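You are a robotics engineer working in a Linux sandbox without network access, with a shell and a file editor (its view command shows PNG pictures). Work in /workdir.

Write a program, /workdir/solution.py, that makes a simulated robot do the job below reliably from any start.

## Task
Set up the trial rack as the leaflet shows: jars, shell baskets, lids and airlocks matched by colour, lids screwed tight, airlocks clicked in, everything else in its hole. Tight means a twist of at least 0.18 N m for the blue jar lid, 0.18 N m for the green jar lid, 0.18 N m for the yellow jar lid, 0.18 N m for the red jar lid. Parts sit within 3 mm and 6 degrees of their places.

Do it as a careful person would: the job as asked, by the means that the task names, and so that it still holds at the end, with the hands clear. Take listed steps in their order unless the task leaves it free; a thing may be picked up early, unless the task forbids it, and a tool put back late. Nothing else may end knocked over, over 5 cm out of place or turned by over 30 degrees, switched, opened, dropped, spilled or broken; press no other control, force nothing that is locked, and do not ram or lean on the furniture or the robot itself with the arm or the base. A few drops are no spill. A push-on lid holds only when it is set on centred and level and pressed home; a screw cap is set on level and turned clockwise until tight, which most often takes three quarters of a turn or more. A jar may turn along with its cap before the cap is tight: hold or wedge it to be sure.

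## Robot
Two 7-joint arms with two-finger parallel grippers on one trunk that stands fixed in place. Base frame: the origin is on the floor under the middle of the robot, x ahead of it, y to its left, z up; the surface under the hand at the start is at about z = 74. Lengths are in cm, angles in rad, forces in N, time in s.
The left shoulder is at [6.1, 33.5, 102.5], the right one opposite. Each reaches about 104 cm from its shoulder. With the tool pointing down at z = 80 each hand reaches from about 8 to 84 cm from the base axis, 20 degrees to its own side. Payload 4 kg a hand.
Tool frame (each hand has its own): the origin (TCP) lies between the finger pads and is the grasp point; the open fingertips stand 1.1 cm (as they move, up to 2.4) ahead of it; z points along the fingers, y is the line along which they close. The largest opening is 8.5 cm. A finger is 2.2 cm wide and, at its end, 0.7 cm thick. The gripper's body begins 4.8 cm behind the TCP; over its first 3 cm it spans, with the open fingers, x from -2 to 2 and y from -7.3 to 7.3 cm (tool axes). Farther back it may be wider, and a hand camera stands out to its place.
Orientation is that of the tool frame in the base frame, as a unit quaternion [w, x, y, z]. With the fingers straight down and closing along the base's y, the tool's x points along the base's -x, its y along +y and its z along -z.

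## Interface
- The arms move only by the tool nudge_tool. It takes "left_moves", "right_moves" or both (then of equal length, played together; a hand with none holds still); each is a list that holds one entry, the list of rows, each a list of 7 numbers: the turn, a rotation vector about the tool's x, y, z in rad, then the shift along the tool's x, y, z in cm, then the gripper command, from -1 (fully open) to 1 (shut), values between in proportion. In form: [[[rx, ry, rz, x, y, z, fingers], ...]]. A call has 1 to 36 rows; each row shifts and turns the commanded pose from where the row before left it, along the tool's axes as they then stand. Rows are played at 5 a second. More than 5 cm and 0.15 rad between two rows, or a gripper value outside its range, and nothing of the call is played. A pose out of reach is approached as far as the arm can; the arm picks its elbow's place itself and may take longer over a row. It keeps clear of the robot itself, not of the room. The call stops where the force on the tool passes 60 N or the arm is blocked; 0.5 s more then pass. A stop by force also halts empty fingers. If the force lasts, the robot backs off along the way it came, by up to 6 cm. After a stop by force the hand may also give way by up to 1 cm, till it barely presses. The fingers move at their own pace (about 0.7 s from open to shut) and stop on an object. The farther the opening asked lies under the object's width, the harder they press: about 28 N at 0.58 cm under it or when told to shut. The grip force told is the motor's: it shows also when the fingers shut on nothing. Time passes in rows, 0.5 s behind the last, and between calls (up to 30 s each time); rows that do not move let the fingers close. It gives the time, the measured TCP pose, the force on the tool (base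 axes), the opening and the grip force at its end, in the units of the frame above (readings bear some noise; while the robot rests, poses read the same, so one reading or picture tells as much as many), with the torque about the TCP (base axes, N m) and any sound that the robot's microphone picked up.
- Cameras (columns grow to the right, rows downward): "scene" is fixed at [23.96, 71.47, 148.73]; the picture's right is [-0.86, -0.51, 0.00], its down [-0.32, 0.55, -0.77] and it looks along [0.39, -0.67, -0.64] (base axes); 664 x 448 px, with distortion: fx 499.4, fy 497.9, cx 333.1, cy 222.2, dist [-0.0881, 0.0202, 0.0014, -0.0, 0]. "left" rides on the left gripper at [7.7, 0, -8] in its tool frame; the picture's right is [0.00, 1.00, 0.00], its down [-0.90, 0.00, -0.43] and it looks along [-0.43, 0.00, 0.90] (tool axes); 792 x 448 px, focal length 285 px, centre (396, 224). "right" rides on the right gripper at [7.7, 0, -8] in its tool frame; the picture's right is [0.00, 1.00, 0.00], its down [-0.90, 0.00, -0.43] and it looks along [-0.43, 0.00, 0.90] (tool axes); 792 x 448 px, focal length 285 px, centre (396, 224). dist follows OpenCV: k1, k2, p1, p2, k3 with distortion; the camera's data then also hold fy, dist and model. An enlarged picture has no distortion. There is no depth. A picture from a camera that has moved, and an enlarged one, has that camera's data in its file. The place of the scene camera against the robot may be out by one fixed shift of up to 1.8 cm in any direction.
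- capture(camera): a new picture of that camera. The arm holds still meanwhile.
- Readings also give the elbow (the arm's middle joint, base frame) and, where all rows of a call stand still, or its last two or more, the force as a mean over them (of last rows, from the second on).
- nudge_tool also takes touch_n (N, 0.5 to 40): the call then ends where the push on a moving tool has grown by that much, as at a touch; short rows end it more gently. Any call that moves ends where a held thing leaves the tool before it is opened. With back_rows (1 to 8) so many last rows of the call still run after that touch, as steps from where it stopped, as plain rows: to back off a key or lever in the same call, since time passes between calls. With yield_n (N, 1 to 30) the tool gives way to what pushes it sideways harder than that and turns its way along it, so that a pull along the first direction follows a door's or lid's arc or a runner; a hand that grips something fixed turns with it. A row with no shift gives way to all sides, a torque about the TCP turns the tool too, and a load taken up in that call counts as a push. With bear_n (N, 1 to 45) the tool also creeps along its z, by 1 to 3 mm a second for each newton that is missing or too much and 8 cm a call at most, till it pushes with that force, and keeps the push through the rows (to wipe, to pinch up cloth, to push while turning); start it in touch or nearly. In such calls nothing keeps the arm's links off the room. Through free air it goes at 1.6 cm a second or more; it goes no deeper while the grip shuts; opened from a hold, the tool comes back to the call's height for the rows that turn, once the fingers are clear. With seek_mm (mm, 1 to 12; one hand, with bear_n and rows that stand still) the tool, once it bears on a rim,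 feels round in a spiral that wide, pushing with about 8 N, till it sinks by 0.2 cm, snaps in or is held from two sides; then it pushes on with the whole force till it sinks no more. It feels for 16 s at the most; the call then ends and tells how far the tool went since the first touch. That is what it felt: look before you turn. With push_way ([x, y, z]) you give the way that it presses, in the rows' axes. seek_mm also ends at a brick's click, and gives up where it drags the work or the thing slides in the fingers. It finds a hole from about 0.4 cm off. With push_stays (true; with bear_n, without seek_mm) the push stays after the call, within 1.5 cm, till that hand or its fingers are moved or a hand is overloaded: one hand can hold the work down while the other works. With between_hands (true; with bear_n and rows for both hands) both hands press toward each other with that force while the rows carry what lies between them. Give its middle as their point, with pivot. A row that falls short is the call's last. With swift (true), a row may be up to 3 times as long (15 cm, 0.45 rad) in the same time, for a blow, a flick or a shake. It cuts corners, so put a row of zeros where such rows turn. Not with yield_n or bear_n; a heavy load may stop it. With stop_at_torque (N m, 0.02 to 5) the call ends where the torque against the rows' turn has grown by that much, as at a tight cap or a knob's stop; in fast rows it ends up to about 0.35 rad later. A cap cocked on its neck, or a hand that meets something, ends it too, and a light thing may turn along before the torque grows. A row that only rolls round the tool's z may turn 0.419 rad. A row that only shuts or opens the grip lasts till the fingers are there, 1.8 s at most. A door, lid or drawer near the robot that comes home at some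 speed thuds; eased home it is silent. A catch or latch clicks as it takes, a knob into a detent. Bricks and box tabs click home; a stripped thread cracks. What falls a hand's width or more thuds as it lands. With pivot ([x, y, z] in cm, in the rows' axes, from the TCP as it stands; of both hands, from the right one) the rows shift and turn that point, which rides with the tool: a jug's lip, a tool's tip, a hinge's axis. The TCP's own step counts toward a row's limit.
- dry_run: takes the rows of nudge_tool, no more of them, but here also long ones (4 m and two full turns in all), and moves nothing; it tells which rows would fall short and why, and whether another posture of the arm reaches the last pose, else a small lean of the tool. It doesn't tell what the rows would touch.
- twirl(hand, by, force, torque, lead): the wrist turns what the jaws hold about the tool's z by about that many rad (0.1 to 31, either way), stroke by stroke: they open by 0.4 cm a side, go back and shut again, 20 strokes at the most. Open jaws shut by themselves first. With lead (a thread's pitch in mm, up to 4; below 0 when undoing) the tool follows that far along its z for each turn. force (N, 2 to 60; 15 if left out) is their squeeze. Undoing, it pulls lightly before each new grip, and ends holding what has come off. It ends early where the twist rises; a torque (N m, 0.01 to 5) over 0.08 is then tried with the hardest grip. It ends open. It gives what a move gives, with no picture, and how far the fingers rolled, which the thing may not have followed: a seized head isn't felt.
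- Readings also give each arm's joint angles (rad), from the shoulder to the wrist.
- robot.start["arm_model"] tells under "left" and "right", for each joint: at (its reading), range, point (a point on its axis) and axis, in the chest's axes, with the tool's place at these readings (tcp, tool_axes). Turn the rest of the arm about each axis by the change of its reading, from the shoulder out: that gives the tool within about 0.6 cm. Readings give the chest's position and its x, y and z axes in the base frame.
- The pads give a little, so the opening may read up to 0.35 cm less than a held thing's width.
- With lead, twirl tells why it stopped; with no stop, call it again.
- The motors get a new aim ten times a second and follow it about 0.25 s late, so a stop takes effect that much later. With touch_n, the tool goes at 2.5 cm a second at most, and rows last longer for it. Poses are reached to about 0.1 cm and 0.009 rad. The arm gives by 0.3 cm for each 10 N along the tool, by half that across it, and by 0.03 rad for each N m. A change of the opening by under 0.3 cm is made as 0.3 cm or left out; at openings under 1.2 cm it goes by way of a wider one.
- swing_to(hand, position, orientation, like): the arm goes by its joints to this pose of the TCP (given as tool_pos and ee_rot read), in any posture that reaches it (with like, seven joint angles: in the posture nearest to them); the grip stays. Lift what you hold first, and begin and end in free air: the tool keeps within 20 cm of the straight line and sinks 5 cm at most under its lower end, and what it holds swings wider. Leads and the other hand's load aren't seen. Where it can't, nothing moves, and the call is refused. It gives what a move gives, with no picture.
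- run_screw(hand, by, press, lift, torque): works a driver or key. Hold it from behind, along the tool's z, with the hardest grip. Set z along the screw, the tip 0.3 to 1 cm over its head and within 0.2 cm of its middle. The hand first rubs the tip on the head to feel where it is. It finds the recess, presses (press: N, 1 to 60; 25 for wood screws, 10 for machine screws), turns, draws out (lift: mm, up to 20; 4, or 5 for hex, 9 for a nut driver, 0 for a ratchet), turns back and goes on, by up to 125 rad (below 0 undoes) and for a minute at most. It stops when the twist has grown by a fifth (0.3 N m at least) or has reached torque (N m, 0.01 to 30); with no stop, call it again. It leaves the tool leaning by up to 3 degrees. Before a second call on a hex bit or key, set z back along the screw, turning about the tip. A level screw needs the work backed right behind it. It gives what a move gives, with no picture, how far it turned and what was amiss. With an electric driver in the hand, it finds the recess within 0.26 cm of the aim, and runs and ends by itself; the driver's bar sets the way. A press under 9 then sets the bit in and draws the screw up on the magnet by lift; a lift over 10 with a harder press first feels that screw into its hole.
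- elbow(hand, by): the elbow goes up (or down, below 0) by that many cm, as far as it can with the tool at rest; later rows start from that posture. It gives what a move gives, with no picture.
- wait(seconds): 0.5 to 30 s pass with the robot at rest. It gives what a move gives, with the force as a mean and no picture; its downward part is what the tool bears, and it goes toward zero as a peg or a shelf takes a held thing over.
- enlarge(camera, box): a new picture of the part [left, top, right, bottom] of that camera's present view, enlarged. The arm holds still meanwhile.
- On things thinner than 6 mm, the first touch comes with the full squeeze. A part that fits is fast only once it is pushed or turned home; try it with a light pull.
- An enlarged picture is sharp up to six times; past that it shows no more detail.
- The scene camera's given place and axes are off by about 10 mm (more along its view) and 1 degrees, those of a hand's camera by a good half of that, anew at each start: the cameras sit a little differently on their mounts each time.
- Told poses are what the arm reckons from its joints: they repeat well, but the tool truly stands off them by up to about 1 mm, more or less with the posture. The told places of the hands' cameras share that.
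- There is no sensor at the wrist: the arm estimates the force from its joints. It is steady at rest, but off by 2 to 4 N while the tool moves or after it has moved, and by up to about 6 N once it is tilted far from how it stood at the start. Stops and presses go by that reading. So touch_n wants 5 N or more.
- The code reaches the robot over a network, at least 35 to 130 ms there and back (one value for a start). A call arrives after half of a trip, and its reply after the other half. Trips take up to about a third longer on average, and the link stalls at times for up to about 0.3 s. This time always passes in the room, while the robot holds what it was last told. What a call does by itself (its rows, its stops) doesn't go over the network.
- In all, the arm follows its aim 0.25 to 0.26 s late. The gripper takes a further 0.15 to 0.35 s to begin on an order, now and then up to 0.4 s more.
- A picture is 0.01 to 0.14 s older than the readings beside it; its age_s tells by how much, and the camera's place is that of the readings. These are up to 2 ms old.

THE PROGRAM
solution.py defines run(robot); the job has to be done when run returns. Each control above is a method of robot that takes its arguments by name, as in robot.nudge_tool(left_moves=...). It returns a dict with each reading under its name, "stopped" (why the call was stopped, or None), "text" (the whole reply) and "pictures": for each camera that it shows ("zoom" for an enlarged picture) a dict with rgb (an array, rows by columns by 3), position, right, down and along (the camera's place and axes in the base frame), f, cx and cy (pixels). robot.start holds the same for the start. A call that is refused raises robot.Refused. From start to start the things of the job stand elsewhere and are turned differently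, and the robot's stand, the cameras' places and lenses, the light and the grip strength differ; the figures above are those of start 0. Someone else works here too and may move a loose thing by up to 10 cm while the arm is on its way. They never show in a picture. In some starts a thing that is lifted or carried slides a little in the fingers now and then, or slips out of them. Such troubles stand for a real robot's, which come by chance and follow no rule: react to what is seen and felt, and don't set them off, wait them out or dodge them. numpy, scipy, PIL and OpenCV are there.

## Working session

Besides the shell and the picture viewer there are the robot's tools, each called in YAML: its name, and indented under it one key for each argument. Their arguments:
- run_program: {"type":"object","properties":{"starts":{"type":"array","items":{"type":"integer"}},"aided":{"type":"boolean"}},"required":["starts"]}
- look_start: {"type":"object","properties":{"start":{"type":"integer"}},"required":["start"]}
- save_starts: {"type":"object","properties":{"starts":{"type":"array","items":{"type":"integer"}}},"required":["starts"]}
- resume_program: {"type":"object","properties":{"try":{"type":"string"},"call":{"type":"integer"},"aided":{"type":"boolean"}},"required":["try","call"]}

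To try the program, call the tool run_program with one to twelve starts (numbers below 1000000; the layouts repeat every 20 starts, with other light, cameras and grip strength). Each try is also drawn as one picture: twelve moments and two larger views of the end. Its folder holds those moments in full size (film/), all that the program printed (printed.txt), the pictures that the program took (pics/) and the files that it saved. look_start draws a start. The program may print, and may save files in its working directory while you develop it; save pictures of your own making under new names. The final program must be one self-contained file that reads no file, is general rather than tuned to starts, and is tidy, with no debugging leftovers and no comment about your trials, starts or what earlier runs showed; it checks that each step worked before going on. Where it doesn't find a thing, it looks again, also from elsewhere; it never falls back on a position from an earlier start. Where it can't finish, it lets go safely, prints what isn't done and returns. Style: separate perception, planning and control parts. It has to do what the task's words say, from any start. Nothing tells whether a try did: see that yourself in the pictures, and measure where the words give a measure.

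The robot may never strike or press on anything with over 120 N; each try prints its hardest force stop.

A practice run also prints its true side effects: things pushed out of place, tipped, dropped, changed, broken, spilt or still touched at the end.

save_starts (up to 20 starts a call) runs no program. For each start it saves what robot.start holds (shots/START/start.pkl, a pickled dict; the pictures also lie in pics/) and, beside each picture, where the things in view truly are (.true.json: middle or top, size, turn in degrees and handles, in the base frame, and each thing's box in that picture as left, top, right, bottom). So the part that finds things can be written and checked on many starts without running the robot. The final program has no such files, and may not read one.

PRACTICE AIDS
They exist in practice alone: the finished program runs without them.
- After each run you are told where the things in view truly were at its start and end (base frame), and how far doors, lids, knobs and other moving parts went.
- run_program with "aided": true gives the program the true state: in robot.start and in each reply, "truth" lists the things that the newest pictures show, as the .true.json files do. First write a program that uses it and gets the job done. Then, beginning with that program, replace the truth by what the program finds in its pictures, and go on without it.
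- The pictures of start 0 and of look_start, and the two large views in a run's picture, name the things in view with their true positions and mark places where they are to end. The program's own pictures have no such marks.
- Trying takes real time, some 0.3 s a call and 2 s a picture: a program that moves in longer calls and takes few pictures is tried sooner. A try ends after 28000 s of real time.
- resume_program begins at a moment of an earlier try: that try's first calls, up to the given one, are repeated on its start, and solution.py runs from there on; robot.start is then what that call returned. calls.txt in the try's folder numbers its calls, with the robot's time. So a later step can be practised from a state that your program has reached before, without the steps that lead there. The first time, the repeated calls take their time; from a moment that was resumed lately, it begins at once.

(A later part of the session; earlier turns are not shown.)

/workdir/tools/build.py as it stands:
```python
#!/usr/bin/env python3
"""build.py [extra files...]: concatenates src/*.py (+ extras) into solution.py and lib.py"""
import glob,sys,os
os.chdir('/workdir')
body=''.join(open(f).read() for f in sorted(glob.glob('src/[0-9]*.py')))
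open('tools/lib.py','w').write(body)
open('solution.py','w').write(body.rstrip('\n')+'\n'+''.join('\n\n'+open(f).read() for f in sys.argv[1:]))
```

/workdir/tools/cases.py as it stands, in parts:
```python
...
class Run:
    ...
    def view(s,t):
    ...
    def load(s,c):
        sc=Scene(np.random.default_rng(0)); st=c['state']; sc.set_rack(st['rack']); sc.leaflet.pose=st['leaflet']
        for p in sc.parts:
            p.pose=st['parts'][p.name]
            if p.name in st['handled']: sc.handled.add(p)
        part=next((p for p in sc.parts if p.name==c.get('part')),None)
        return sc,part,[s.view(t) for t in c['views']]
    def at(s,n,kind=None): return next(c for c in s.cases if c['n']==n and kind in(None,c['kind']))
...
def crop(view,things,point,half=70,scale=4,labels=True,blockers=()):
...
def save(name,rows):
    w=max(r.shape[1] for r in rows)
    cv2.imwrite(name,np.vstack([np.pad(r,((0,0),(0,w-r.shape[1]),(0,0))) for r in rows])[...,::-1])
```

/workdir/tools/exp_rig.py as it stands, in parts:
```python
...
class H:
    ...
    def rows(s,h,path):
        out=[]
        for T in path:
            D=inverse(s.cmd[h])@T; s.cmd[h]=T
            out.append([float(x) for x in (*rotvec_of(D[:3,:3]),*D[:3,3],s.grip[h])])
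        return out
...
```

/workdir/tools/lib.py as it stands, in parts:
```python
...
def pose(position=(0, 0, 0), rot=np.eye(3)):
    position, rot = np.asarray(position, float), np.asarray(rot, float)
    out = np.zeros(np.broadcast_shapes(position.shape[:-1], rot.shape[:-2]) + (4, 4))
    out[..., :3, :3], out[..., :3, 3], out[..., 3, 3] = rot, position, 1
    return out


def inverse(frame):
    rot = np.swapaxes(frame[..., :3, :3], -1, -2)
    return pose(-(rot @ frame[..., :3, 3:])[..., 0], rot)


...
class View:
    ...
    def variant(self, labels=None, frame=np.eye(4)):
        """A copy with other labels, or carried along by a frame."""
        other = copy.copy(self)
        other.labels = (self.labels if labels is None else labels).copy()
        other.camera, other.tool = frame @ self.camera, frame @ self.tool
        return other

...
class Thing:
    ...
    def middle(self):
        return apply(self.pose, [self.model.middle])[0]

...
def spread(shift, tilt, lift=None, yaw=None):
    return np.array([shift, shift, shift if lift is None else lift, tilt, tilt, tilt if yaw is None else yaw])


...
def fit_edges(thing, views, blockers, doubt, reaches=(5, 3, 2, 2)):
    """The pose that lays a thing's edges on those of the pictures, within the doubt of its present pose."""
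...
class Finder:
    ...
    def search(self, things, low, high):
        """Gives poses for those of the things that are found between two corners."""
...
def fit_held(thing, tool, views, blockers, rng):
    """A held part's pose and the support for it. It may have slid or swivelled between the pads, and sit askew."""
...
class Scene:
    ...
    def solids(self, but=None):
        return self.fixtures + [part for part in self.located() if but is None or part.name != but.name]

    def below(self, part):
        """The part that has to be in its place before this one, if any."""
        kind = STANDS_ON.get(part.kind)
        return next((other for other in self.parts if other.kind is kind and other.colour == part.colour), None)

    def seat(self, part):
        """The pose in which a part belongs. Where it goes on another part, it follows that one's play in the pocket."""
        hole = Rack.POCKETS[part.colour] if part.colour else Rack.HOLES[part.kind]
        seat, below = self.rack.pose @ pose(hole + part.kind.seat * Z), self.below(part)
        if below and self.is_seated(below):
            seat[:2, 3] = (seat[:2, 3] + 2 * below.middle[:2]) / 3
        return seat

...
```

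```bash
cd /workdir; ls runs/*/dev.txt | sed 's/_start.*//' | sort | uniq -c | tail -12; cat tools/cases.py; cat tools/b_held.py; cat tools/t_sw.py; cat > /tmp/stat.py <<'E'
import glob,re,sys,collections
S=collections.defaultdict(list)
for f in sorted(glob.glob('/workdir/runs/02[0-9]*/dev.txt')):
    cur=None
    for l in open(f):
        m=re.search(r"MOVE \S+ \('([a-z ]+) \[",l)
        if m: cur=dict(f=f.split('/')[3],name=m.group(1),touch=[],anch=[],seat="'seat'" in l); S[m.group(1).split()[-1]].append(cur)
        elif cur and 'touch gap' in l: cur['touch'].append(float(l.split()[-1]))
        elif cur and 'anchor' in l and not cur['touch']: cur['anch'].append('none' in l)
for k,v in S.items():
    v=[c for c in v if c['seat'] and c['touch']]
    print(k,len(v),collections.Counter(len(c['touch']) for c in v),'unanchored',sum(any(c['anch']) for c in v))
    print('    ',[(c['f'],c['name'],len(c['touch']),any(c['anch'])) for c in v if len(c['touch'])>1])
E
python3 /tmp/stat.py
```

```text
      6 runs/013
      1 runs/015
     12 runs/016
     12 runs/018
      1 runs/019
      1 runs/020
     12 runs/021
      1 runs/022
      1 runs/023
      4 runs/026
      4 runs/027
      6 runs/028
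"""offline access to cases.pkl of a run"""
import sys,glob,json,pickle,os
sys.path.insert(0,'/workdir/tools')
from lib import *
import lib
np.set_printoptions(precision=2,suppress=True,linewidth=200)
_TN={'funnel':'small pink funnel','bottle':'small vinegar bottle','marker':'batch marker','cup':'dosing cup'}
def tname(p): return _TN.get(p.name) or f"{p.colour} "+{'jar':'trial jar','basket':'shell basket','lid':'jar lid','airlock':'airlock'}[p.kind.name]
class Run:
    def __init__(s,d):
        s.d=d if d.startswith('/') else '/workdir/runs/'+d
        s.cases=pickle.load(open(s.d+'/cases.pkl','rb'))
        fs=sorted(glob.glob(s.d+'/pics/*.png'),key=lambda f:(int(os.path.basename(f).split('_')[0]),f))
        s.files=[f for f in fs if not os.path.basename(f).startswith('000_')]
    def view(s,t):
        index,hand,balance,camera,tool,hulls=t
        f=s.files[index]; j=json.load(open(f[:-4]+'.json'))
        pic=dict(j,rgb=cv2.imread(f)[...,::-1])
        axes=np.array([pic["right"],pic["down"],pic["along"]]).T
        told=pose(pic["position"],Rotation.from_matrix(axes).as_matrix())
        mount=inverse(told)@camera
        v=View(Shot(hand,pic,told,tool,hulls.astype(float)),balance,mount)
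        v.camera,v.tool,v.file=camera,tool,f
        return v
    def load(s,c):
        sc=Scene(np.random.default_rng(0)); st=c['state']; sc.set_rack(st['rack']); sc.leaflet.pose=st['leaflet']
        for p in sc.parts:
            p.pose=st['parts'][p.name]
            if p.name in st['handled']: sc.handled.add(p)
        part=next((p for p in sc.parts if p.name==c.get('part')),None)
        return sc,part,[s.view(t) for t in c['views']]
    def at(s,n,kind=None): return next(c for c in s.cases if c['n']==n and kind in(None,c['kind']))
PAL=np.array([[150,110,70],[0,60,255],[0,200,0],[255,255,0],[255,0,0],[255,100,220],[255,130,0],[130,70,0],[170,170,170],[255,255,255],[0,0,0],[255,150,150],[60,0,70]],np.uint8)
def crop(view,things,point,half=70,scale=4,labels=True,blockers=()):
    c=view.project(point).round().astype(int)
    H,W=view.rgb.shape[:2]
    x0,y0=np.clip(c[0]-half,0,max(W-2*half,0)),np.clip(c[1]-half,0,max(H-2*half,0))
    out=[]
    for k,im in enumerate([view.rgb,view.rgb]+[PAL[view.labels]]*labels):
        im=cv2.resize(im[y0:y0+2*half,x0:x0+2*half],None,fx=scale,fy=scale,interpolation=cv2.INTER_CUBIC if k<2 else cv2.INTER_NEAREST)
        if k:
          for th,col in zip(things,[(0,255,255),(255,0,255),(0,255,0)]*9):
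            e=visible_edges(th,view.variant(view.all_labels),blockers,glass=True)
            for p in view.project(e.points): cv2.circle(im,tuple((((p-[x0,y0])+0.5)*scale).round().astype(int).tolist()),1,col,-1)
        out.append(im)
    return np.hstack(out)
def save(name,rows):
    w=max(r.shape[1] for r in rows)
    cv2.imwrite(name,np.vstack([np.pad(r,((0,0),(0,w-r.shape[1]),(0,0))) for r in rows])[...,::-1])
"""benchmark of fit_held against the logged truth"""
from cases import *
from collections import defaultdict
err=defaultdict(list); rings=defaultdict(list)
for d in sys.argv[1:]:
    R=Run(d)
    for c in R.cases:
        if c['kind']!='held' or len(c['views'])<2: continue
        sc,part,V=R.load(c); t=c['truth'].get(tname(part)); V[0]=V[0].variant(V[0].all_labels)
        pl,sup=fit_held(part.at(c['pose']),c['tool'],V,sc.solids(),sc.rng); th=part.at(pl)
        for v in V:
            e=visible_edges(th,v,sc.solids())
            if len(e.points):
                o=trace_edges(e,v,3)[1]*np.linalg.norm(e.points-v.eye,axis=1)/v.focal; loc=apply(inverse(pl),e.points); ring=np.abs(unit(e.along)@pl[:3,2])<0.1
                for oo,l,r,i in zip(o,loc,ring,unit(e.inward)@pl[:3,:3]):
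                    if np.isfinite(oo): rings[part.kind.name,('ring %.2f r%.1f'%(l[2],np.hypot(*l[:2])*(part.kind not in(JAR,MARKER))) + ' in z%+.0f'%i[2]) if r else 'side %.0f'%l[2]].append(oo)
        if t and t['tilt']<170:
            e=np.r_[th.middle-t['centre'],np.degrees(angle_between(pl[:3,2],Z))-t['tilt'],sup]; err[part.kind.name].append(e)
            if np.abs(e[:2]).max()>0.14 or abs(e[3])>1.6 or sup<0.65: print(d,c['n'],part.name,e)
for k,e in err.items(): e=np.array(e); print(k,len(e),'mean',e.mean(0),'std',e.std(0))
if os.environ.get('RINGS'):
  for k in sorted(rings):
    if len(rings[k])>60: print(k,len(rings[k]),'%.3f +- %.3f'%(np.median(rings[k]),np.std(rings[k])))
from cases import *
r=Run('028_start100'); rows=[]
for n in (468,476,505):
    c=r.at(n,'held'); sc,p,V=r.load(c); th=p.at(c['pose']); V[0]=V[0].variant(V[0].all_labels)
    place,sup=fit_held(th,c['tool'],V,sc.solids(),sc.rng); lid=sc.below(p)
    print(n,place[:3,3],'lid',lid.pose[:3,3],'seat',sc.seat(p)[:3,3],c['truth'].get('yellow jar lid'),c['truth'].get('yellow airlock'))
    rows.append(np.hstack([crop(v,[p.at(place),lid],place[:3,3],half=h,scale=200/h,labels=False) for v,h in zip(V,(100,125))]))
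save('/tmp/m.png',rows)
jar 74 Counter({1: 74}) unanchored 0
     []
basket 72 Counter({1: 72}) unanchored 0
     []
lid 72 Counter({1: 71, 2: 1}) unanchored 0
     [('028_start100', 'red lid', 2, False)]
airlock 73 Counter({1: 58, 2: 7, 11: 4, 4: 1, 10: 1, 30: 1, 9: 1}) unanchored 5
     [('021_start74', 'red airlock', 11, False), ('021_start74', 'blue airlock', 2, True), ('021_start80', 'red airlock', 11, False), ('021_start84', 'blue airlock', 2, False), ('021_start93', 'blue airlock', 4, False), ('021_start93', 'yellow airlock', 2, False), ('021_start93', 'red airlock', 10, False), ('021_start96', 'red airlock', 2, False), ('028_start100', 'yellow airlock', 30, True), ('028_start100', 'red airlock', 2, False), ('028_start100', 'yellow airlock', 9, False), ('028_start105', 'blue airlock', 11, False), ('028_start105', 'yellow airlock', 2, False), ('028_start109', 'green airlock', 11, False), ('028_start136', 'green airlock', 2, False)]
funnel 18 Counter({1: 17, 2: 1}) unanchored 0
     [('021_start93', 'funnel', 2, False)]
bottle 19 Counter({1: 13, 2: 6}) unanchored 0
     [('028_start100', 'bottle', 2, False), ('028_start105', 'bottle', 2, False), ('028_start109', 'bottle', 2, False), ('028_start116', 'bottle', 2, False), ('028_start118', 'bottle', 2, False), ('028_start136', 'bottle', 2, False)]
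marker 24 Counter({1: 14, 2: 6, 4: 2, 11: 1, 15: 1}) unanchored 0
     [('021_start74', 'marker', 11, False), ('021_start80', 'marker', 2, False), ('021_start84', 'marker', 2, False), ('021_start88', 'marker', 2, False), ('021_start96', 'marker', 2, False), ('021_start98', 'marker', 4, False), ('026_start0', 'marker', 2, False), ('027_start14', 'marker', 15, False), ('028_start100', 'marker', 2, False), ('028_start118', 'marker', 4, False)]
cup 18 Counter({1: 18}) unanchored 0
     []
```

```bash
cd /workdir; python3 tools/build.py >/dev/null; cat > tools/t_air.py <<'E'
"""airlock line-up: does a lid-anchored measure predict first-touch misses?"""
from cases import *
import re
from multiprocessing import Pool
def events(d):
    out=[];cur=None
    for l in open(d+'/dev.txt'):
        n=int(l[1:].split()[0])
        if ' MOVE ' in l: cur='airlock' in l and "'seat'" in l; last=None
        elif cur and ' held ' in l: last=n
        elif cur and 'touch gap' in l and last: out.append((last,float(l.split()[-1]))); last=None
    return out
def job(d):
    R=Run(d); res=[]
    for n,gap in events(R.d):
        c=R.at(n,'held'); sc,p,V=R.load(c); th=p.at(c['pose']); lid=sc.below(p); solids=sc.solids()
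        if len(V)<2: continue
        V[0]=V[0].variant(V[0].all_labels)
        place,sup=fit_held(th,c['tool'],V,solids,sc.rng); held=p.at(place)
        blockers=[s for s in sc.solids(lid) if s.kind]+[held]
        info=[]
        for v in V:
            pl,ev=fit_edges(lid,[v],blockers,spread(0.15,0.002,0.03),(6,4,3,2)); info.append(((pl-lid.pose)[:3,3],ev.support,ev.expected))
        pl,ev=fit_edges(lid,V,blockers,spread(0.15,0.002,0.03),(6,4,3,2))
        W=[v.variant(frame=pose(-i[0])) for v,i in zip(V,info)]
        place2,sup2=fit_held(p.at(pose(-info[0][0])@c['pose']),W[0].tool,W,solids,sc.rng)
        d_old=place[:2,3]-sc.seat(p)[:2,3]; d_new=place2[:2,3]-lid.pose[:2,3]; d_joint=place[:2,3]-pl[:2,3]
        res.append((d,n,p.colour,gap,d_old-d_new,d_old-d_joint,info,sup,sup2,lid.pose[:2,3]-sc.seat(p)[:2,3]))
    return res
if __name__=='__main__':
    ds=[os.path.basename(d) for a in sys.argv[1:] for d in sorted(glob.glob(f'/workdir/runs/{a}*'))]
    res=[r for rs in Pool(4).map(job,ds) for r in rs]
    for d,n,col,gap,e,ej,info,sup,sup2,ls in res:
        print(d[4:],n,col[:3],'MISS' if gap>0.7 and gap<1.3 else 'in  ','%.2f'%gap,'|e| %.2f'%np.linalg.norm(e),e,'joint %.2f'%np.linalg.norm(ej),'own',info[0][0][:2],'%.2f'%info[0][1],'w',info[1][0][:2],'%.2f'%info[1][1],'sup %.2f %.2f'%(sup,sup2),'l-s',ls)
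E
nproc; cd tools; time ./py t_air.py 021 028
```

```text
2
start69 301 blu in   0.15 |e| 0.06 [ 0.01 -0.06] joint 0.07 own [ 0.01 -0.  ] 0.92 w [-0.02 -0.09] 0.87 sup 0.69 0.73 l-s [ 0.02 -0.02]
start69 320 gre in   0.06 |e| 0.05 [0.04 0.02] joint 0.03 own [-0.01 -0.01] 0.92 w [0.04 0.02] 0.85 sup 0.75 0.73 l-s [-0.01  0.02]
start69 341 yel in   0.07 |e| 0.02 [ 0.02 -0.  ] joint 0.02 own [0.   0.01] 0.95 w [0.05 0.01] 0.91 sup 0.78 0.72 l-s [-0.01 -0.  ]
start69 360 red in   0.07 |e| 0.25 [-0.09 -0.24] joint 0.07 own [-0.   -0.01] 0.95 w [-0.02 -0.04] 0.85 sup 0.76 0.72 l-s [ 0.   -0.04]
start74 306 gre in   0.10 |e| 0.04 [0.04 0.01] joint 0.02 own [-0.   -0.02] 0.95 w [ 0.07 -0.01] 0.64 sup 0.76 0.78 l-s [-0.02  0.02]
start74 327 yel in   0.08 |e| 0.09 [-0.01 -0.09] joint 0.02 own [-0.01 -0.03] 0.95 w [-0.01  0.02] 0.94 sup 0.72 0.73 l-s [0. 0.]
start74 346 red MISS 0.78 |e| 0.05 [-0.03 -0.04] joint 0.08 own [-0.   -0.07] 0.95 w [ 0.06 -0.  ] 0.80 sup 0.73 0.78 l-s [-0.01 -0.03]
start74 351 red MISS 0.76 |e| 0.04 [ 0.02 -0.04] joint 0.07 own [-0.01 -0.07] 0.93 w [0.06 0.  ] 0.82 sup 0.73 0.74 l-s [-0.01 -0.03]
start74 380 red MISS 0.73 |e| 0.02 [-0.01 -0.02] joint 0.06 own [-0.   -0.05] 0.92 w [0.07 0.02] 0.81 sup 0.69 0.74 l-s [-0.01 -0.03]
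start74 436 blu in   1.53 |e| 0.82 [-0.81 -0.06] joint 0.12 own [ 0.1  -0.07] 0.62 w [ 0.04 -0.08] 0.79 sup 0.47 0.41 l-s [0.02 0.01]
start74 446 blu in   0.06 |e| 0.07 [ 0.06 -0.05] joint 0.10 own [ 0.06 -0.05] 0.69 w [ 0.05 -0.08] 0.79 sup 0.59 0.66 l-s [0.02 0.01]
start80 303 blu in   0.11 |e| 0.14 [ 0.02 -0.14] joint 0.08 own [ 0.01 -0.02] 0.94 w [ 0.01 -0.16] 0.79 sup 0.79 0.86 l-s [0.   0.01]
start80 324 gre in   0.03 |e| 0.04 [0.04 0.01] joint 0.04 own [-0.   -0.05] 0.95 w [0.07 0.05] 0.80 sup 0.79 0.78 l-s [ 0.01 -0.  ]
start80 345 yel in   0.03 |e| 0.08 [0.07 0.03] joint 0.03 own [-0.   -0.02] 0.88 w [ 0.05 -0.  ] 0.80 sup 0.77 0.83 l-s [0.01 0.  ]
start80 364 red MISS 0.76 |e| 0.06 [ 0.03 -0.05] joint 0.11 own [ 0.02 -0.04] 0.92 w [-0.   -0.12] 0.89 sup 0.75 0.81 l-s [ 0.02 -0.02]
start80 369 red in   0.70 |e| 0.08 [ 0.03 -0.08] joint 0.10 own [ 0.02 -0.05] 0.92 w [ 0.   -0.12] 0.89 sup 0.69 0.74 l-s [ 0.02 -0.02]
start80 398 red in   0.09 |e| 0.08 [ 0.01 -0.08] joint 0.09 own [ 0.01 -0.03] 0.93 w [-0.   -0.11] 0.89 sup 0.82 0.84 l-s [ 0.02 -0.02]
start81 341 gre in   0.11 |e| 0.06 [0.05 0.03] joint 0.08 own [ 0.02 -0.08] 0.94 w [ 0.09 -0.03] 0.78 sup 0.67 0.79 l-s [-0.   -0.01]
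start81 362 yel in   0.10 |e| 0.08 [-0.03 -0.07] joint 0.04 own [-0.   -0.03] 0.90 w [ 0.03 -0.01] 0.91 sup 0.77 0.79 l-s [ 0.01 -0.01]
start81 381 red in   0.05 |e| 0.04 [ 0.02 -0.04] joint 0.07 own [ 0.01 -0.03] 0.94 w [ 0.09 -0.02] 0.82 sup 0.74 0.72 l-s [-0.01 -0.04]
start81 400 blu in   -0.00 |e| 0.03 [ 0.01 -0.02] joint 0.07 own [ 0.02 -0.06] 0.84 w [ 0.01 -0.06] 0.78 sup 0.77 0.75 l-s [-0.  0.]
start82 344 blu in   0.14 |e| 0.17 [ 0.16 -0.05] joint 0.05 own [ 0.01 -0.08] 0.93 w [ 0.05 -0.06] 0.90 sup 0.72 0.79 l-s [0.   0.03]
start82 363 gre in   0.05 |e| 0.07 [ 0.03 -0.06] joint 0.10 own [ 0.  -0.1] 0.94 w [ 0.04 -0.05] 0.92 sup 0.71 0.73 l-s [-0.01 -0.01]
start82 382 yel in   0.10 |e| 0.04 [ 0.01 -0.04] joint 0.03 own [-0.  0.] 0.91 w [ 0.06 -0.04] 0.84 sup 0.74 0.76 l-s [0. 0.]
start82 401 red in   0.11 |e| 0.02 [-0.02 -0.01] joint 0.02 own [-0.01  0.02] 0.93 w [ 0.   -0.01] 0.89 sup 0.74 0.72 l-s [-0.01 -0.01]
start83 299 gre in   0.15 |e| 0.07 [ 0.06 -0.04] joint 0.04 own [ 0.02 -0.02] 0.95 w [ 0.07 -0.05] 0.81 sup 0.79 0.78 l-s [-0.01  0.02]
start83 320 yel in   0.08 |e| 0.02 [-0.02  0.01] joint 0.05 own [-0.01 -0.08] 0.89 w [-0.02  0.02] 0.84 sup 0.73 0.78 l-s [ 0.01 -0.  ]
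start83 339 red in   0.07 |e| 0.07 [ 0.01 -0.07] joint 0.11 own [ 0.04 -0.04] 0.77 w [-0.01 -0.15] 0.86 sup 0.74 0.72 l-s [-0.01 -0.01]
start83 378 blu in   0.09 |e| 0.06 [ 0.05 -0.04] joint 0.10 own [ 0.02 -0.04] 0.95 w [-0.   -0.11] 0.78 sup 0.91 0.88 l-s [ 0.04 -0.  ]
start84 367 blu MISS 0.72 |e| 0.15 [ 0.13 -0.08] joint 0.05 own [-0.   -0.02] 0.89 w [ 0.05 -0.05] 0.82 sup 0.76 0.77 l-s [0.02 0.02]
start84 372 blu in   0.11 |e| 0.08 [ 0.06 -0.05] joint 0.05 own [-0.01 -0.02] 0.90 w [ 0.05 -0.05] 0.84 sup 0.79 0.78 l-s [0.02 0.02]
start84 391 gre in   0.02 |e| 0.07 [-0.01  0.07] joint 0.03 own [ 0.01 -0.03] 0.95 w [-0.02  0.06] 0.82 sup 0.65 0.72 l-s [0.   0.01]
start84 410 yel in   0.13 |e| 0.03 [ 0.02 -0.01] joint 0.04 own [ 0.03 -0.07] 0.92 w [0.01 0.01] 0.91 sup 0.76 0.78 l-s [-0.01  0.02]
start84 429 red in   0.00 |e| 0.02 [ 0.01 -0.01] joint 0.06 own [ 0.01 -0.01] 0.92 w [ 0.09 -0.04] 0.84 sup 0.69 0.67 l-s [-0.   -0.01]
start88 339 blu in   0.11 |e| 0.09 [ 0.02 -0.09] joint 0.06 own [-0.01 -0.01] 0.82 w [ 0.04 -0.13] 0.84 sup 0.71 0.81 l-s [-0.   -0.01]
start88 360 yel in   -0.01 |e| 0.12 [-0.12 -0.  ] joint 0.06 own [ 0.02 -0.03] 0.91 w [ 0.03 -0.06] 0.92 sup 0.65 0.76 l-s [-0. -0.]
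start88 379 red in   0.18 |e| 0.06 [ 0.06 -0.01] joint 0.06 own [0.04 0.01] 0.94 w [0.08 0.  ] 0.83 sup 0.75 0.75 l-s [ 0.   -0.01]
start88 413 gre in   0.04 |e| 0.05 [-0.   -0.05] joint 0.03 own [-0.01 -0.02] 0.93 w [ 0.04 -0.01] 0.88 sup 0.79 0.80 l-s [0.01 0.  ]
start92 299 gre in   0.11 |e| 0.03 [-0.02  0.02] joint 0.03 own [-0.01 -0.06] 0.91 w [-0.02  0.1 ] 0.85 sup 0.70 0.74 l-s [-0.  0.]
start92 318 yel in   -0.01 |e| 0.09 [ 0.03 -0.08] joint 0.04 own [ 0.04 -0.04] 0.95 w [0.01 0.03] 0.94 sup 0.69 0.78 l-s [-0.01 -0.  ]
start92 337 red in   0.10 |e| 0.05 [-0.04  0.03] joint 0.03 own [-0.03 -0.01] 0.93 w [ 0.04 -0.09] 0.80 sup 0.75 0.70 l-s [-0.01  0.01]
start92 358 blu in   -0.02 |e| 0.14 [ 0.02 -0.13] joint 0.11 own [-0.01 -0.06] 0.85 w [ 0.03 -0.15] 0.82 sup 0.69 0.70 l-s [-0.01  0.  ]
start93 370 blu MISS 0.83 |e| 0.16 [ 0.12 -0.1 ] joint 0.08 own [ 0.   -0.05] 0.85 w [ 0.08 -0.08] 0.82 sup 0.81 0.87 l-s [-0.01 -0.01]
start93 375 blu MISS 0.83 |e| 0.07 [ 0.03 -0.06] joint 0.08 own [ 0.01 -0.05] 0.86 w [ 0.07 -0.07] 0.82 sup 0.93 0.87 l-s [-0.01 -0.01]
start93 400 yel in   0.69 |e| 0.30 [-0.09  0.29] joint 0.03 own [ 0.01 -0.04] 0.94 w [-0.    0.01] 0.91 sup 0.71 0.80 l-s [0.01 0.01]
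start93 405 yel in   0.06 |e| 0.04 [0.02 0.03] joint 0.03 own [ 0.02 -0.04] 0.95 w [0.01 0.02] 0.89 sup 0.79 0.79 l-s [0.01 0.01]
start93 427 red MISS 0.97 |e| 0.02 [-0.   -0.02] joint 0.02 own [-0.07  0.06] 0.86 w [ 0.01 -0.01] 0.91 sup 0.72 0.72 l-s [ 0.01 -0.03]
start93 432 red MISS 0.96 |e| 0.06 [-0.06  0.  ] joint 0.01 own [-0.06  0.05] 0.81 w [ 0.02 -0.01] 0.88 sup 0.68 0.74 l-s [ 0.01 -0.03]
start96 393 blu in   0.08 |e| 0.04 [ 0.03 -0.03] joint 0.05 own [-0.02 -0.04] 0.91 w [ 0.03 -0.07] 0.81 sup 0.74 0.73 l-s [0.01 0.02]
start96 412 gre in   0.00 |e| 0.06 [ 0.02 -0.06] joint 0.06 own [ 0.   -0.03] 0.93 w [ 0.05 -0.05] 0.84 sup 0.78 0.78 l-s [ 0.01 -0.01]
start96 433 yel in   0.08 |e| 0.08 [-0.   -0.08] joint 0.07 own [ 0.02 -0.06] 0.88 w [ 0.05 -0.04] 0.80 sup 0.76 0.71 l-s [-0.01 -0.02]
start96 454 red MISS 0.79 |e| 0.07 [ 0.04 -0.05] joint 0.07 own [ 0.01 -0.04] 0.91 w [ 0.08 -0.03] 0.91 sup 0.76 0.78 l-s [-0.01 -0.03]
start96 459 red in   0.09 |e| 0.09 [ 0.06 -0.07] joint 0.08 own [ 0.01 -0.04] 0.90 w [ 0.09 -0.04] 0.84 sup 0.77 0.74 l-s [-0.01 -0.03]
start98 372 blu in   0.10 |e| 0.12 [-0.06  0.11] joint 0.11 own [ 0.02 -0.03] 0.73 w [ 0.08 -0.08] 0.85 sup 0.77 0.65 l-s [0.02 0.01]
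start98 393 gre in   0.14 |e| 0.09 [0.06 0.06] joint 0.04 own [-0.02 -0.  ] 0.87 w [-0.01  0.06] 0.93 sup 0.71 0.79 l-s [ 0.04 -0.02]
start98 412 yel in   0.00 |e| 0.17 [-0.1  -0.14] joint 0.04 own [-0.04 -0.03] 0.82 w [-0.01 -0.  ] 0.89 sup 0.86 0.78 l-s [ 0.02 -0.02]
start98 436 red in   0.04 |e| 0.06 [-0.04 -0.04] joint 0.11 own [-0.15  0.02] 0.76 w [-0.01 -0.02] 0.69 sup 0.77 0.76 l-s [-0.01 -0.02]
start100 428 blu in   0.13 |e| 0.02 [-0.02 -0.01] joint 0.02 own [-0.02 -0.01] 0.89 w [ 0.03 -0.01] 0.79 sup 0.79 0.79 l-s [-0. -0.]
start100 449 gre in   0.14 |e| 0.06 [0.04 0.04] joint 0.05 own [-0.03  0.05] 0.96 w [0.06 0.04] 0.71 sup 0.74 0.76 l-s [ 0.01 -0.  ]
start100 471 yel MISS 1.05 |e| 0.17 [0.17 0.04] joint 0.07 own [0.06 0.04] 0.92 w [0.12 0.01] 0.72 sup 0.79 0.76 l-s [-0.02  0.01]
start100 476 yel MISS 1.04 |e| 0.09 [ 0.09 -0.  ] joint 0.07 own [0.07 0.04] 0.93 w [ 0.08 -0.03] 0.68 sup 0.83 0.84 l-s [-0.02  0.01]
start100 505 yel MISS 1.05 |e| 0.12 [ 0.12 -0.  ] joint 0.08 own [0.09 0.02] 0.94 w [ 0.06 -0.05] 0.51 sup 0.76 0.76 l-s [-0.02  0.01]
start100 512 yel MISS 1.03 |e| 0.04 [ 0.   -0.04] joint 0.09 own [0.1  0.04] 0.92 w [ 0.04 -0.06] 0.50 sup 0.75 0.76 l-s [-0.02  0.01]
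start100 541 yel MISS 1.08 |e| 0.08 [0.06 0.05] joint 0.10 own [0.12 0.02] 0.93 w [ 0.03 -0.  ] 0.52 sup 0.76 0.78 l-s [-0.02  0.01]
start100 548 yel MISS 0.93 |e| 0.32 [0.27 0.18] joint 0.09 own [0.07 0.07] 0.94 w [0.1 0. ] 0.65 sup 0.76 0.73 l-s [-0.02  0.01]
start100 647 red MISS 0.81 |e| 0.14 [0.14 0.02] joint 0.13 own [0.14 0.01] 0.93 w [ 0.16 -0.16] 0.84 sup 0.73 0.73 l-s [-0.05 -0.01]
start100 652 red in   0.13 |e| 0.17 [ 0.11 -0.13] joint 0.14 own [0.14 0.01] 0.94 w [ 0.15 -0.16] 0.84 sup 0.76 0.81 l-s [-0.05 -0.01]
start100 686 yel in   0.69 |e| 0.12 [ 0.11 -0.04] joint 0.12 own [ 0.13 -0.02] 0.81 w [0.13 0.  ] 0.74 sup 0.72 0.72 l-s [-0.01  0.01]
start100 691 yel MISS 0.73 |e| 0.11 [0.1  0.02] joint 0.11 own [ 0.12 -0.01] 0.74 w [ 0.12 -0.01] 0.66 sup 0.68 0.74 l-s [-0.01  0.01]
start105 333 blu in   0.70 |e| 0.07 [-0.02 -0.07] joint 0.08 own [ 0.01 -0.05] 0.95 w [ 0.07 -0.05] 0.79 sup 0.66 0.60 l-s [ 0.03 -0.  ]
start105 338 blu MISS 0.76 |e| 0.09 [ 0.06 -0.06] joint 0.08 own [-0.   -0.04] 0.95 w [ 0.07 -0.05] 0.83 sup 0.71 0.71 l-s [ 0.03 -0.  ]
start105 367 blu in   0.07 |e| 0.07 [ 0.03 -0.06] joint 0.08 own [ 0.   -0.05] 0.94 w [ 0.07 -0.05] 0.81 sup 0.67 0.63 l-s [ 0.03 -0.  ]
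start105 388 gre in   0.12 |e| 0.02 [ 0.02 -0.01] joint 0.02 own [-0.01 -0.04] 0.94 w [0.06 0.  ] 0.91 sup 0.73 0.78 l-s [-0.01  0.01]
start105 407 yel MISS 0.75 |e| 0.07 [0.01 0.07] joint 0.04 own [ 0.01 -0.04] 0.95 w [ 0.01 -0.  ] 0.83 sup 0.80 0.76 l-s [-0.01 -0.02]
start105 412 yel in   0.03 |e| 0.01 [ 0.01 -0.01] joint 0.04 own [ 0.03 -0.03] 0.94 w [0.01 0.02] 0.82 sup 0.81 0.78 l-s [-0.01 -0.02]
start105 431 red in   0.15 |e| 0.06 [ 0.01 -0.06] joint 0.09 own [-0.02 -0.01] 0.95 w [-0.   -0.08] 0.80 sup 0.80 0.82 l-s [ 0.02 -0.04]
start109 402 blu in   0.14 |e| 0.05 [-0.02 -0.04] joint 0.07 own [-0.   -0.07] 0.93 w [ 0.11 -0.03] 0.85 sup 0.73 0.72 l-s [0.01 0.  ]
start109 421 gre MISS 0.81 |e| 0.10 [ 0.09 -0.04] joint 0.05 own [0.02 0.  ] 0.93 w [ 0.1  -0.03] 0.80 sup 0.67 0.70 l-s [-0.01 -0.01]
start109 426 gre MISS 0.76 |e| 0.05 [-0.03 -0.03] joint 0.06 own [ 0.02 -0.  ] 0.91 w [ 0.09 -0.03] 0.80 sup 0.74 0.70 l-s [-0.01 -0.01]
start109 455 gre in   0.15 |e| 0.10 [ 0.09 -0.04] joint 0.04 own [0.01 0.01] 0.94 w [ 0.08 -0.03] 0.83 sup 0.71 0.66 l-s [-0.01 -0.01]
start109 474 yel in   0.12 |e| 0.05 [ 0.03 -0.03] joint 0.06 own [ 0.02 -0.01] 0.93 w [ 0.04 -0.05] 0.85 sup 0.73 0.68 l-s [0.02 0.  ]
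start109 493 red in   0.18 |e| 0.44 [0.11 0.43] joint 0.08 own [ 0.06 -0.  ] 0.95 w [ 0.08 -0.05] 0.80 sup 0.77 0.74 l-s [0. 0.]
start116 388 blu in   0.11 |e| 0.05 [-0.03 -0.04] joint 0.05 own [-0.03  0.03] 0.94 w [-0.02 -0.07] 0.72 sup 0.74 0.77 l-s [-0.   -0.01]
start116 409 gre in   0.02 |e| 0.04 [-0.    0.04] joint 0.03 own [-0.01 -0.03] 0.96 w [0.02 0.06] 0.66 sup 0.77 0.80 l-s [-0.  0.]
start116 428 yel in   0.10 |e| 0.07 [ 0.05 -0.05] joint 0.05 own [ 0.03 -0.06] 0.92 w [-0.01  0.04] 0.88 sup 0.82 0.77 l-s [ 0.01 -0.02]
start116 449 red in   0.12 |e| 0.10 [ 0.09 -0.03] joint 0.07 own [0.04 0.01] 0.95 w [ 0.09 -0.03] 0.81 sup 0.75 0.78 l-s [ 0.   -0.03]
start118 385 blu in   0.08 |e| 0.05 [ 0.05 -0.02] joint 0.05 own [0.01 0.  ] 0.82 w [ 0.07 -0.03] 0.95 sup 0.79 0.75 l-s [ 0.01 -0.02]
start118 404 gre in   0.05 |e| 0.14 [-0.05  0.12] joint 0.10 own [0.06 0.03] 0.69 w [0.   0.08] 0.81 sup 0.81 0.83 l-s [-0.02  0.04]
start118 428 yel in   0.01 |e| 0.02 [ 0.02 -0.  ] joint 0.03 own [-0.01 -0.01] 0.69 w [ 0.03 -0.01] 0.92 sup 0.75 0.76 l-s [ 0.   -0.02]
start118 447 red in   0.03 |e| 0.04 [-0.    0.04] joint 0.06 own [0.02 0.05] 0.87 w [0.06 0.02] 0.76 sup 0.82 0.87 l-s [-0. -0.]
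start136 389 blu in   0.11 |e| 0.05 [-0.01 -0.05] joint 0.01 own [-0.03  0.03] 0.93 w [ 0.03 -0.05] 0.87 sup 0.70 0.73 l-s [0.01 0.  ]
start136 408 gre MISS 0.76 |e| 0.06 [ 0.06 -0.01] joint 0.03 own [-0.02  0.02] 0.95 w [0.02 0.  ] 0.77 sup 0.78 0.78 l-s [0.01 0.01]
start136 413 gre in   0.06 |e| 0.05 [0.04 0.02] joint 0.04 own [-0.02  0.03] 0.96 w [0.03 0.01] 0.78 sup 0.74 0.77 l-s [0.01 0.01]
start136 432 yel in   0.04 |e| 0.02 [0.02 0.01] joint 0.03 own [ 0.03 -0.01] 0.96 w [0.02 0.03] 0.89 sup 0.74 0.75 l-s [-0.01  0.01]
start136 451 red in   0.15 |e| 0.04 [ 0.04 -0.01] joint 0.05 own [0.04 0.02] 0.94 w [ 0.02 -0.07] 0.90 sup 0.72 0.76 l-s [ 0.   -0.01]
real	0m45.208s
user	1m27.604s
sys	0m1.530s
```

```bash
cd /workdir/tools; cat > t_sw.py <<'E'
from cases import *
r=Run('028_start100'); rows=[]
for n in (468,476):
    c=r.at(n,'held'); sc,p,V=r.load(c); th=p.at(c['pose']); V[0]=V[0].variant(V[0].all_labels)
    place,sup=fit_held(th,c['tool'],V,sc.solids(),sc.rng); lid=sc.below(p)
    print(n,place[:3,3],place[:3,2],'lid',lid.pose[:3,3],'seat',sc.seat(p)[:3,3],'tool',c['tool'][:3].round(2).tolist(),[v.eye for v in V])
    rows.append(np.hstack([crop(v,[p.at(place),lid],place[:3,3]+[0,0,1.5],half=h,scale=210/h,labels=False) for v,h in zip(V,(100,125))]))
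save('/tmp/m.png',rows)
E
./py t_sw.py
```

```text
468 [62.28 -9.12 88.25] [-0.03 -0.01  1.  ] lid [61.84 -9.21 82.59] seat [61.85 -9.22 85.31] tool [[0.84, -0.51, 0.15, 61.91], [-0.51, -0.86, -0.09, -9.03], [0.18, 0.0, -0.98, 94.7]] [array([ 66.87, -11.7 , 103.2 ]), array([ 38.34, -32.76, 115.83])]
476 [61.82 -9.23 88.24] [ 0. -0.  1.] lid [61.84 -9.21 82.59] seat [61.85 -9.22 85.31] tool [[0.86, -0.51, 0.07, 61.71], [-0.5, -0.85, -0.15, -9.02], [0.13, 0.1, -0.99, 94.7]] [array([ 67.37, -11.22, 102.89]), array([ 38.34, -32.77, 115.83])]
```

View /tmp/m.png

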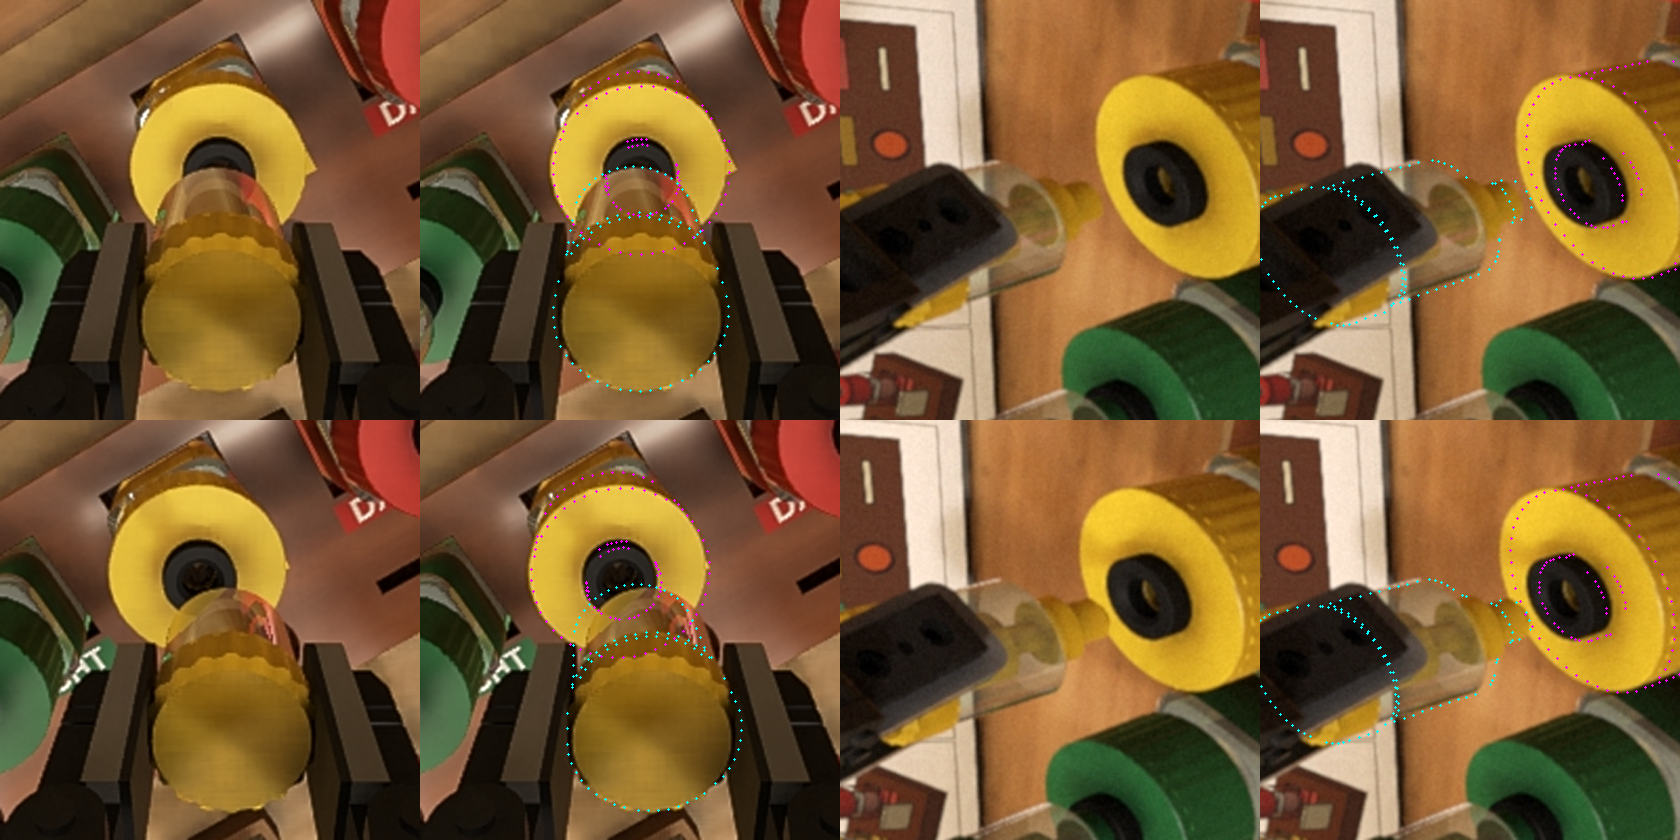

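```bash
cd /workdir/tools; cat > t_air2.py <<'E'
from cases import *
from t_air import events
from multiprocessing import Pool
def anch(view,thing,blockers,doubt,reaches):
    place,ev=fit_edges(thing,[view],[b for b in blockers if b.kind and b is not thing],doubt,reaches)
    return (view.variant(frame=thing.pose@inverse(place)) if ev.support>0.6 else view),(place-thing.pose)[:3,3],ev
def job(d):
    R=Run(d); res=[]; seen=set()
    for c in R.cases:
        if c['kind']!='held' or 'airlock' not in c['part'] or len(c['views'])<2: continue
        sc,p,V=R.load(c); th=p.at(c['pose']); lid=sc.below(p); solids=sc.solids()
        first=c['n']-max([m for m in seen],default=0)>12 and abs((inverse(c['tool'])@c['pose'])[1,2])<0.002; seen.add(c['n'])
        if not first or np.linalg.norm(th.middle[:2]-lid.middle[:2])>1.5: continue
        out=[]; note=''
        for mode in range(3):
            W=[]
            for v in V:
                if mode: v,s,ev=anch(v,sc.rack,solids+[th],spread(0.2,0.002),(10,6,4,3,2)); note+=(f' R{np.linalg.norm(s):.2f}/{ev.support:.2f}/{ev.fitting:.0f}' if mode==1 else '')
                if mode==2: v,s,ev=anch(v,lid,solids+[th],spread(0.15,0.002),(8,5,3,2)); note+=f' L{s}/{ev.support:.2f}'
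                W.append(v)
            W[0]=W[0].variant(W[0].all_labels); back=inverse(W[0].tool)
            nominal=inverse(c['tool'])@c['pose']
            place,sup=fit_held(p.at(W[0].tool@nominal),W[0].tool,W,solids,sc.rng)
            loc=back@place
            out.append(np.r_[(loc-nominal)[:3,3],np.degrees(loc[1,2]),sup,(place[:2,3]-sc.seat(p)[:2,3])])
        res.append((d,c['n'],p.colour,np.array(out),note))
    return res
if __name__=='__main__':
    ds=[os.path.basename(d) for a in sys.argv[1:] for d in sorted(glob.glob(f'/workdir/runs/{a}*'))]
    res=[r for rs in Pool(2).map(job,ds) for r in rs]
    A=np.array([r[3] for r in res]); print(len(A),'tip xyz in tool, askew, support, tip-seat'); print(A.mean(0)); print(A.std(0))
    for d,n,col,o,note in res:
        if np.abs(o[:,3]).max()>1.6 or np.abs(o[:,5:]-o[0,5:]).max()>0.13 or o[:,4].min()<0.62: print(d,n,col,'askew',o[:,3],'sup',o[:,4],'dtip',(o[1:,5:]-o[0,5:]).ravel(),note)
E
time ./py t_air2.py 021 028
```

```text
73 tip xyz in tool, askew, support, tip-seat
[[ 0.03 -0.01  0.01  0.01  0.74  0.07 -0.01]
 [ 0.03 -0.01  0.01  0.03  0.75  0.07 -0.01]
 [ 0.02 -0.    0.01  0.02  0.75  0.05  0.01]]
[[0.13 0.1  0.13 0.98 0.06 0.17 0.13]
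 [0.12 0.11 0.12 1.07 0.06 0.17 0.12]
 [0.1  0.1  0.11 1.1  0.07 0.17 0.11]]
021_start69 360 red askew [2.06 2.62 0.35] sup [0.76 0.69 0.75] dtip [-0.01 -0.06  0.1   0.2 ]  R0.03/0.93/155 R0.01/0.96/109 L[ 0.01 -0.02 -0.1 ]/0.95 L[-0.03 -0.06 -0.03]/0.91
021_start74 327 yellow askew [1.4  1.49 0.22] sup [0.67 0.65 0.69] dtip [0.02 0.02 0.03 0.14]  R0.01/0.93/282 R0.03/0.92/272 L[ 0.01 -0.02 -0.03]/0.95 L[ 0.02  0.01 -0.  ]/0.94
021_start74 436 blue askew [4.13 3.58 6.34] sup [0.44 0.45 0.41] dtip [-0.18 -0.05 -0.19 -0.1 ]  R0.00/0.00/0 R0.02/0.92/138 L[ 0.1  -0.07  0.04]/0.64 L[ 0.06 -0.18 -0.19]/0.86
021_start81 400 blue askew [-2.24 -2.35 -2.09] sup [0.76 0.78 0.77] dtip [-0.01 -0.01 -0.    0.06]  R0.00/0.00/0 R0.02/0.96/154 L[-0.01 -0.06  0.04]/0.82 L[ 0.05 -0.17 -0.18]/0.94
021_start82 363 green askew [-2.08 -2.3  -3.43] sup [0.68 0.75 0.72] dtip [0.02 0.05 0.13 0.08]  R0.01/0.98/217 R0.01/0.98/202 L[ 0.   -0.08  0.09]/0.95 L[ 0.06 -0.05 -0.04]/0.94
021_start82 382 yellow askew [-0.72 -1.64 -1.56] sup [0.68 0.76 0.78] dtip [-0.07 -0.02 -0.1   0.02]  R0.01/0.98/182 R0.02/0.98/176 L[ 0.    0.02 -0.06]/0.90 L[ 0.08 -0.03 -0.07]/0.91
021_start84 367 blue askew [-1.67 -0.58  0.16] sup [0.78 0.81 0.78] dtip [-0.05  0.07 -0.14  0.1 ]  R0.01/0.96/123 R0.05/0.98/215 L[-0.   -0.02 -0.07]/0.89 L[ 0.11 -0.08 -0.12]/0.94
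021_start84 391 green askew [-1.28 -1.5   0.23] sup [0.71 0.71 0.66] dtip [-0.01  0.03  0.05 -0.16]  R0.01/0.94/204 R0.02/0.95/153 L[ 0.02 -0.02 -0.08]/0.95 L[-0.03  0.1  -0.08]/0.94
021_start84 429 red askew [0.32 1.32 0.1 ] sup [0.58 0.73 0.78] dtip [-0.05  0.03  0.04 -0.02]  R0.01/0.96/145 R0.03/0.97/142 L[ 0.02 -0.02 -0.02]/0.93 L[ 0.15 -0.06 -0.13]/0.91
021_start88 336 blue askew [-2.19 -1.95  1.11] sup [0.69 0.77 0.74] dtip [-0.01  0.03 -0.14  0.31]  R0.01/0.96/126 R0.02/0.96/209 L[ 0.   -0.01  0.03]/0.88 L[ 0.06 -0.16 -0.1 ]/0.94
021_start88 360 yellow askew [-1.17 -2.07  0.19] sup [0.64 0.74 0.79] dtip [-0.09 -0.02  0.13  0.02]  R0.00/0.93/193 R0.01/0.96/221 L[ 0.03 -0.03 -0.08]/0.90 L[ 0.03 -0.07 -0.03]/0.94
021_start93 424 red askew [0.41 1.95 0.35] sup [0.71 0.69 0.69] dtip [-0.17  0.03  0.04  0.01]  R0.03/0.94/99 R0.01/0.97/201 L[-0.06  0.03 -0.01]/0.87 L[ 0.03 -0.02 -0.03]/0.92
021_start98 393 green askew [ 1.48  1.52 -1.48] sup [0.75 0.8  0.73] dtip [-0.01  0.   -0.11 -0.27]  R0.01/0.97/178 R0.15/0.95/180 L[-0.03  0.01 -0.19]/0.85 L[ 0.01  0.11 -0.08]/0.92
021_start98 433 red askew [0.87 1.13 0.56] sup [0.69 0.73 0.82] dtip [-0.05  0.03  0.14 -0.01]  R0.00/0.00/0 R0.00/0.94/112 L[-0.16  0.02  0.01]/0.76 L[ 0.03 -0.01  0.02]/0.64
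028_start100 468 yellow askew [-1.48  0.06  0.11] sup [0.79 0.81 0.83] dtip [0.09 0.17 0.   0.13]  R0.01/0.96/137 R0.32/0.88/198 L[ 0.07  0.06 -0.12]/0.92 L[ 0.13  0.09 -0.16]/0.92
028_start100 647 red askew [ 0.16  0.72 -0.09] sup [0.69 0.75 0.75] dtip [ 0.01  0.08 -0.21  0.03]  R0.02/0.95/135 R0.04/0.96/128 L[0.15 0.01 0.02]/0.93 L[ 0.15 -0.17 -0.01]/0.83
028_start100 686 yellow askew [0.77 1.03 0.72] sup [0.7  0.7  0.78] dtip [ 0.01 -0.03 -0.13  0.03]  R0.01/0.89/134 R0.02/0.97/171 L[ 0.14 -0.02 -0.18]/0.92 L[ 0.11 -0.06 -0.11]/0.92
028_start109 493 red askew [ 0.48  0.02 -1.79] sup [0.77 0.74 0.7 ] dtip [-0.06 -0.45 -0.3  -0.64]  R0.01/0.96/152 R0.01/0.94/189 L[ 0.06 -0.01  0.07]/0.95 L[ 0.11 -0.05 -0.11]/0.94
028_start118 385 blue askew [-0.02 -2.86  0.6 ] sup [0.79 0.71 0.75] dtip [ 0.22 -0.24 -0.05  0.01]  R0.01/0.96/115 R0.00/0.93/123 L[ 0.01  0.   -0.01]/0.85 L[ 0.07 -0.04 -0.02]/0.95
028_start118 404 green askew [ 1.17  0.99 -0.42] sup [0.81 0.8  0.81] dtip [ 0.05  0.01  0.03 -0.16]  R0.01/0.96/131 R0.04/0.98/243 L[ 0.07  0.03 -0.07]/0.78 L[ 0.01  0.11 -0.06]/0.83
real	0m47.176s
user	1m30.712s
sys	0m1.047s
```

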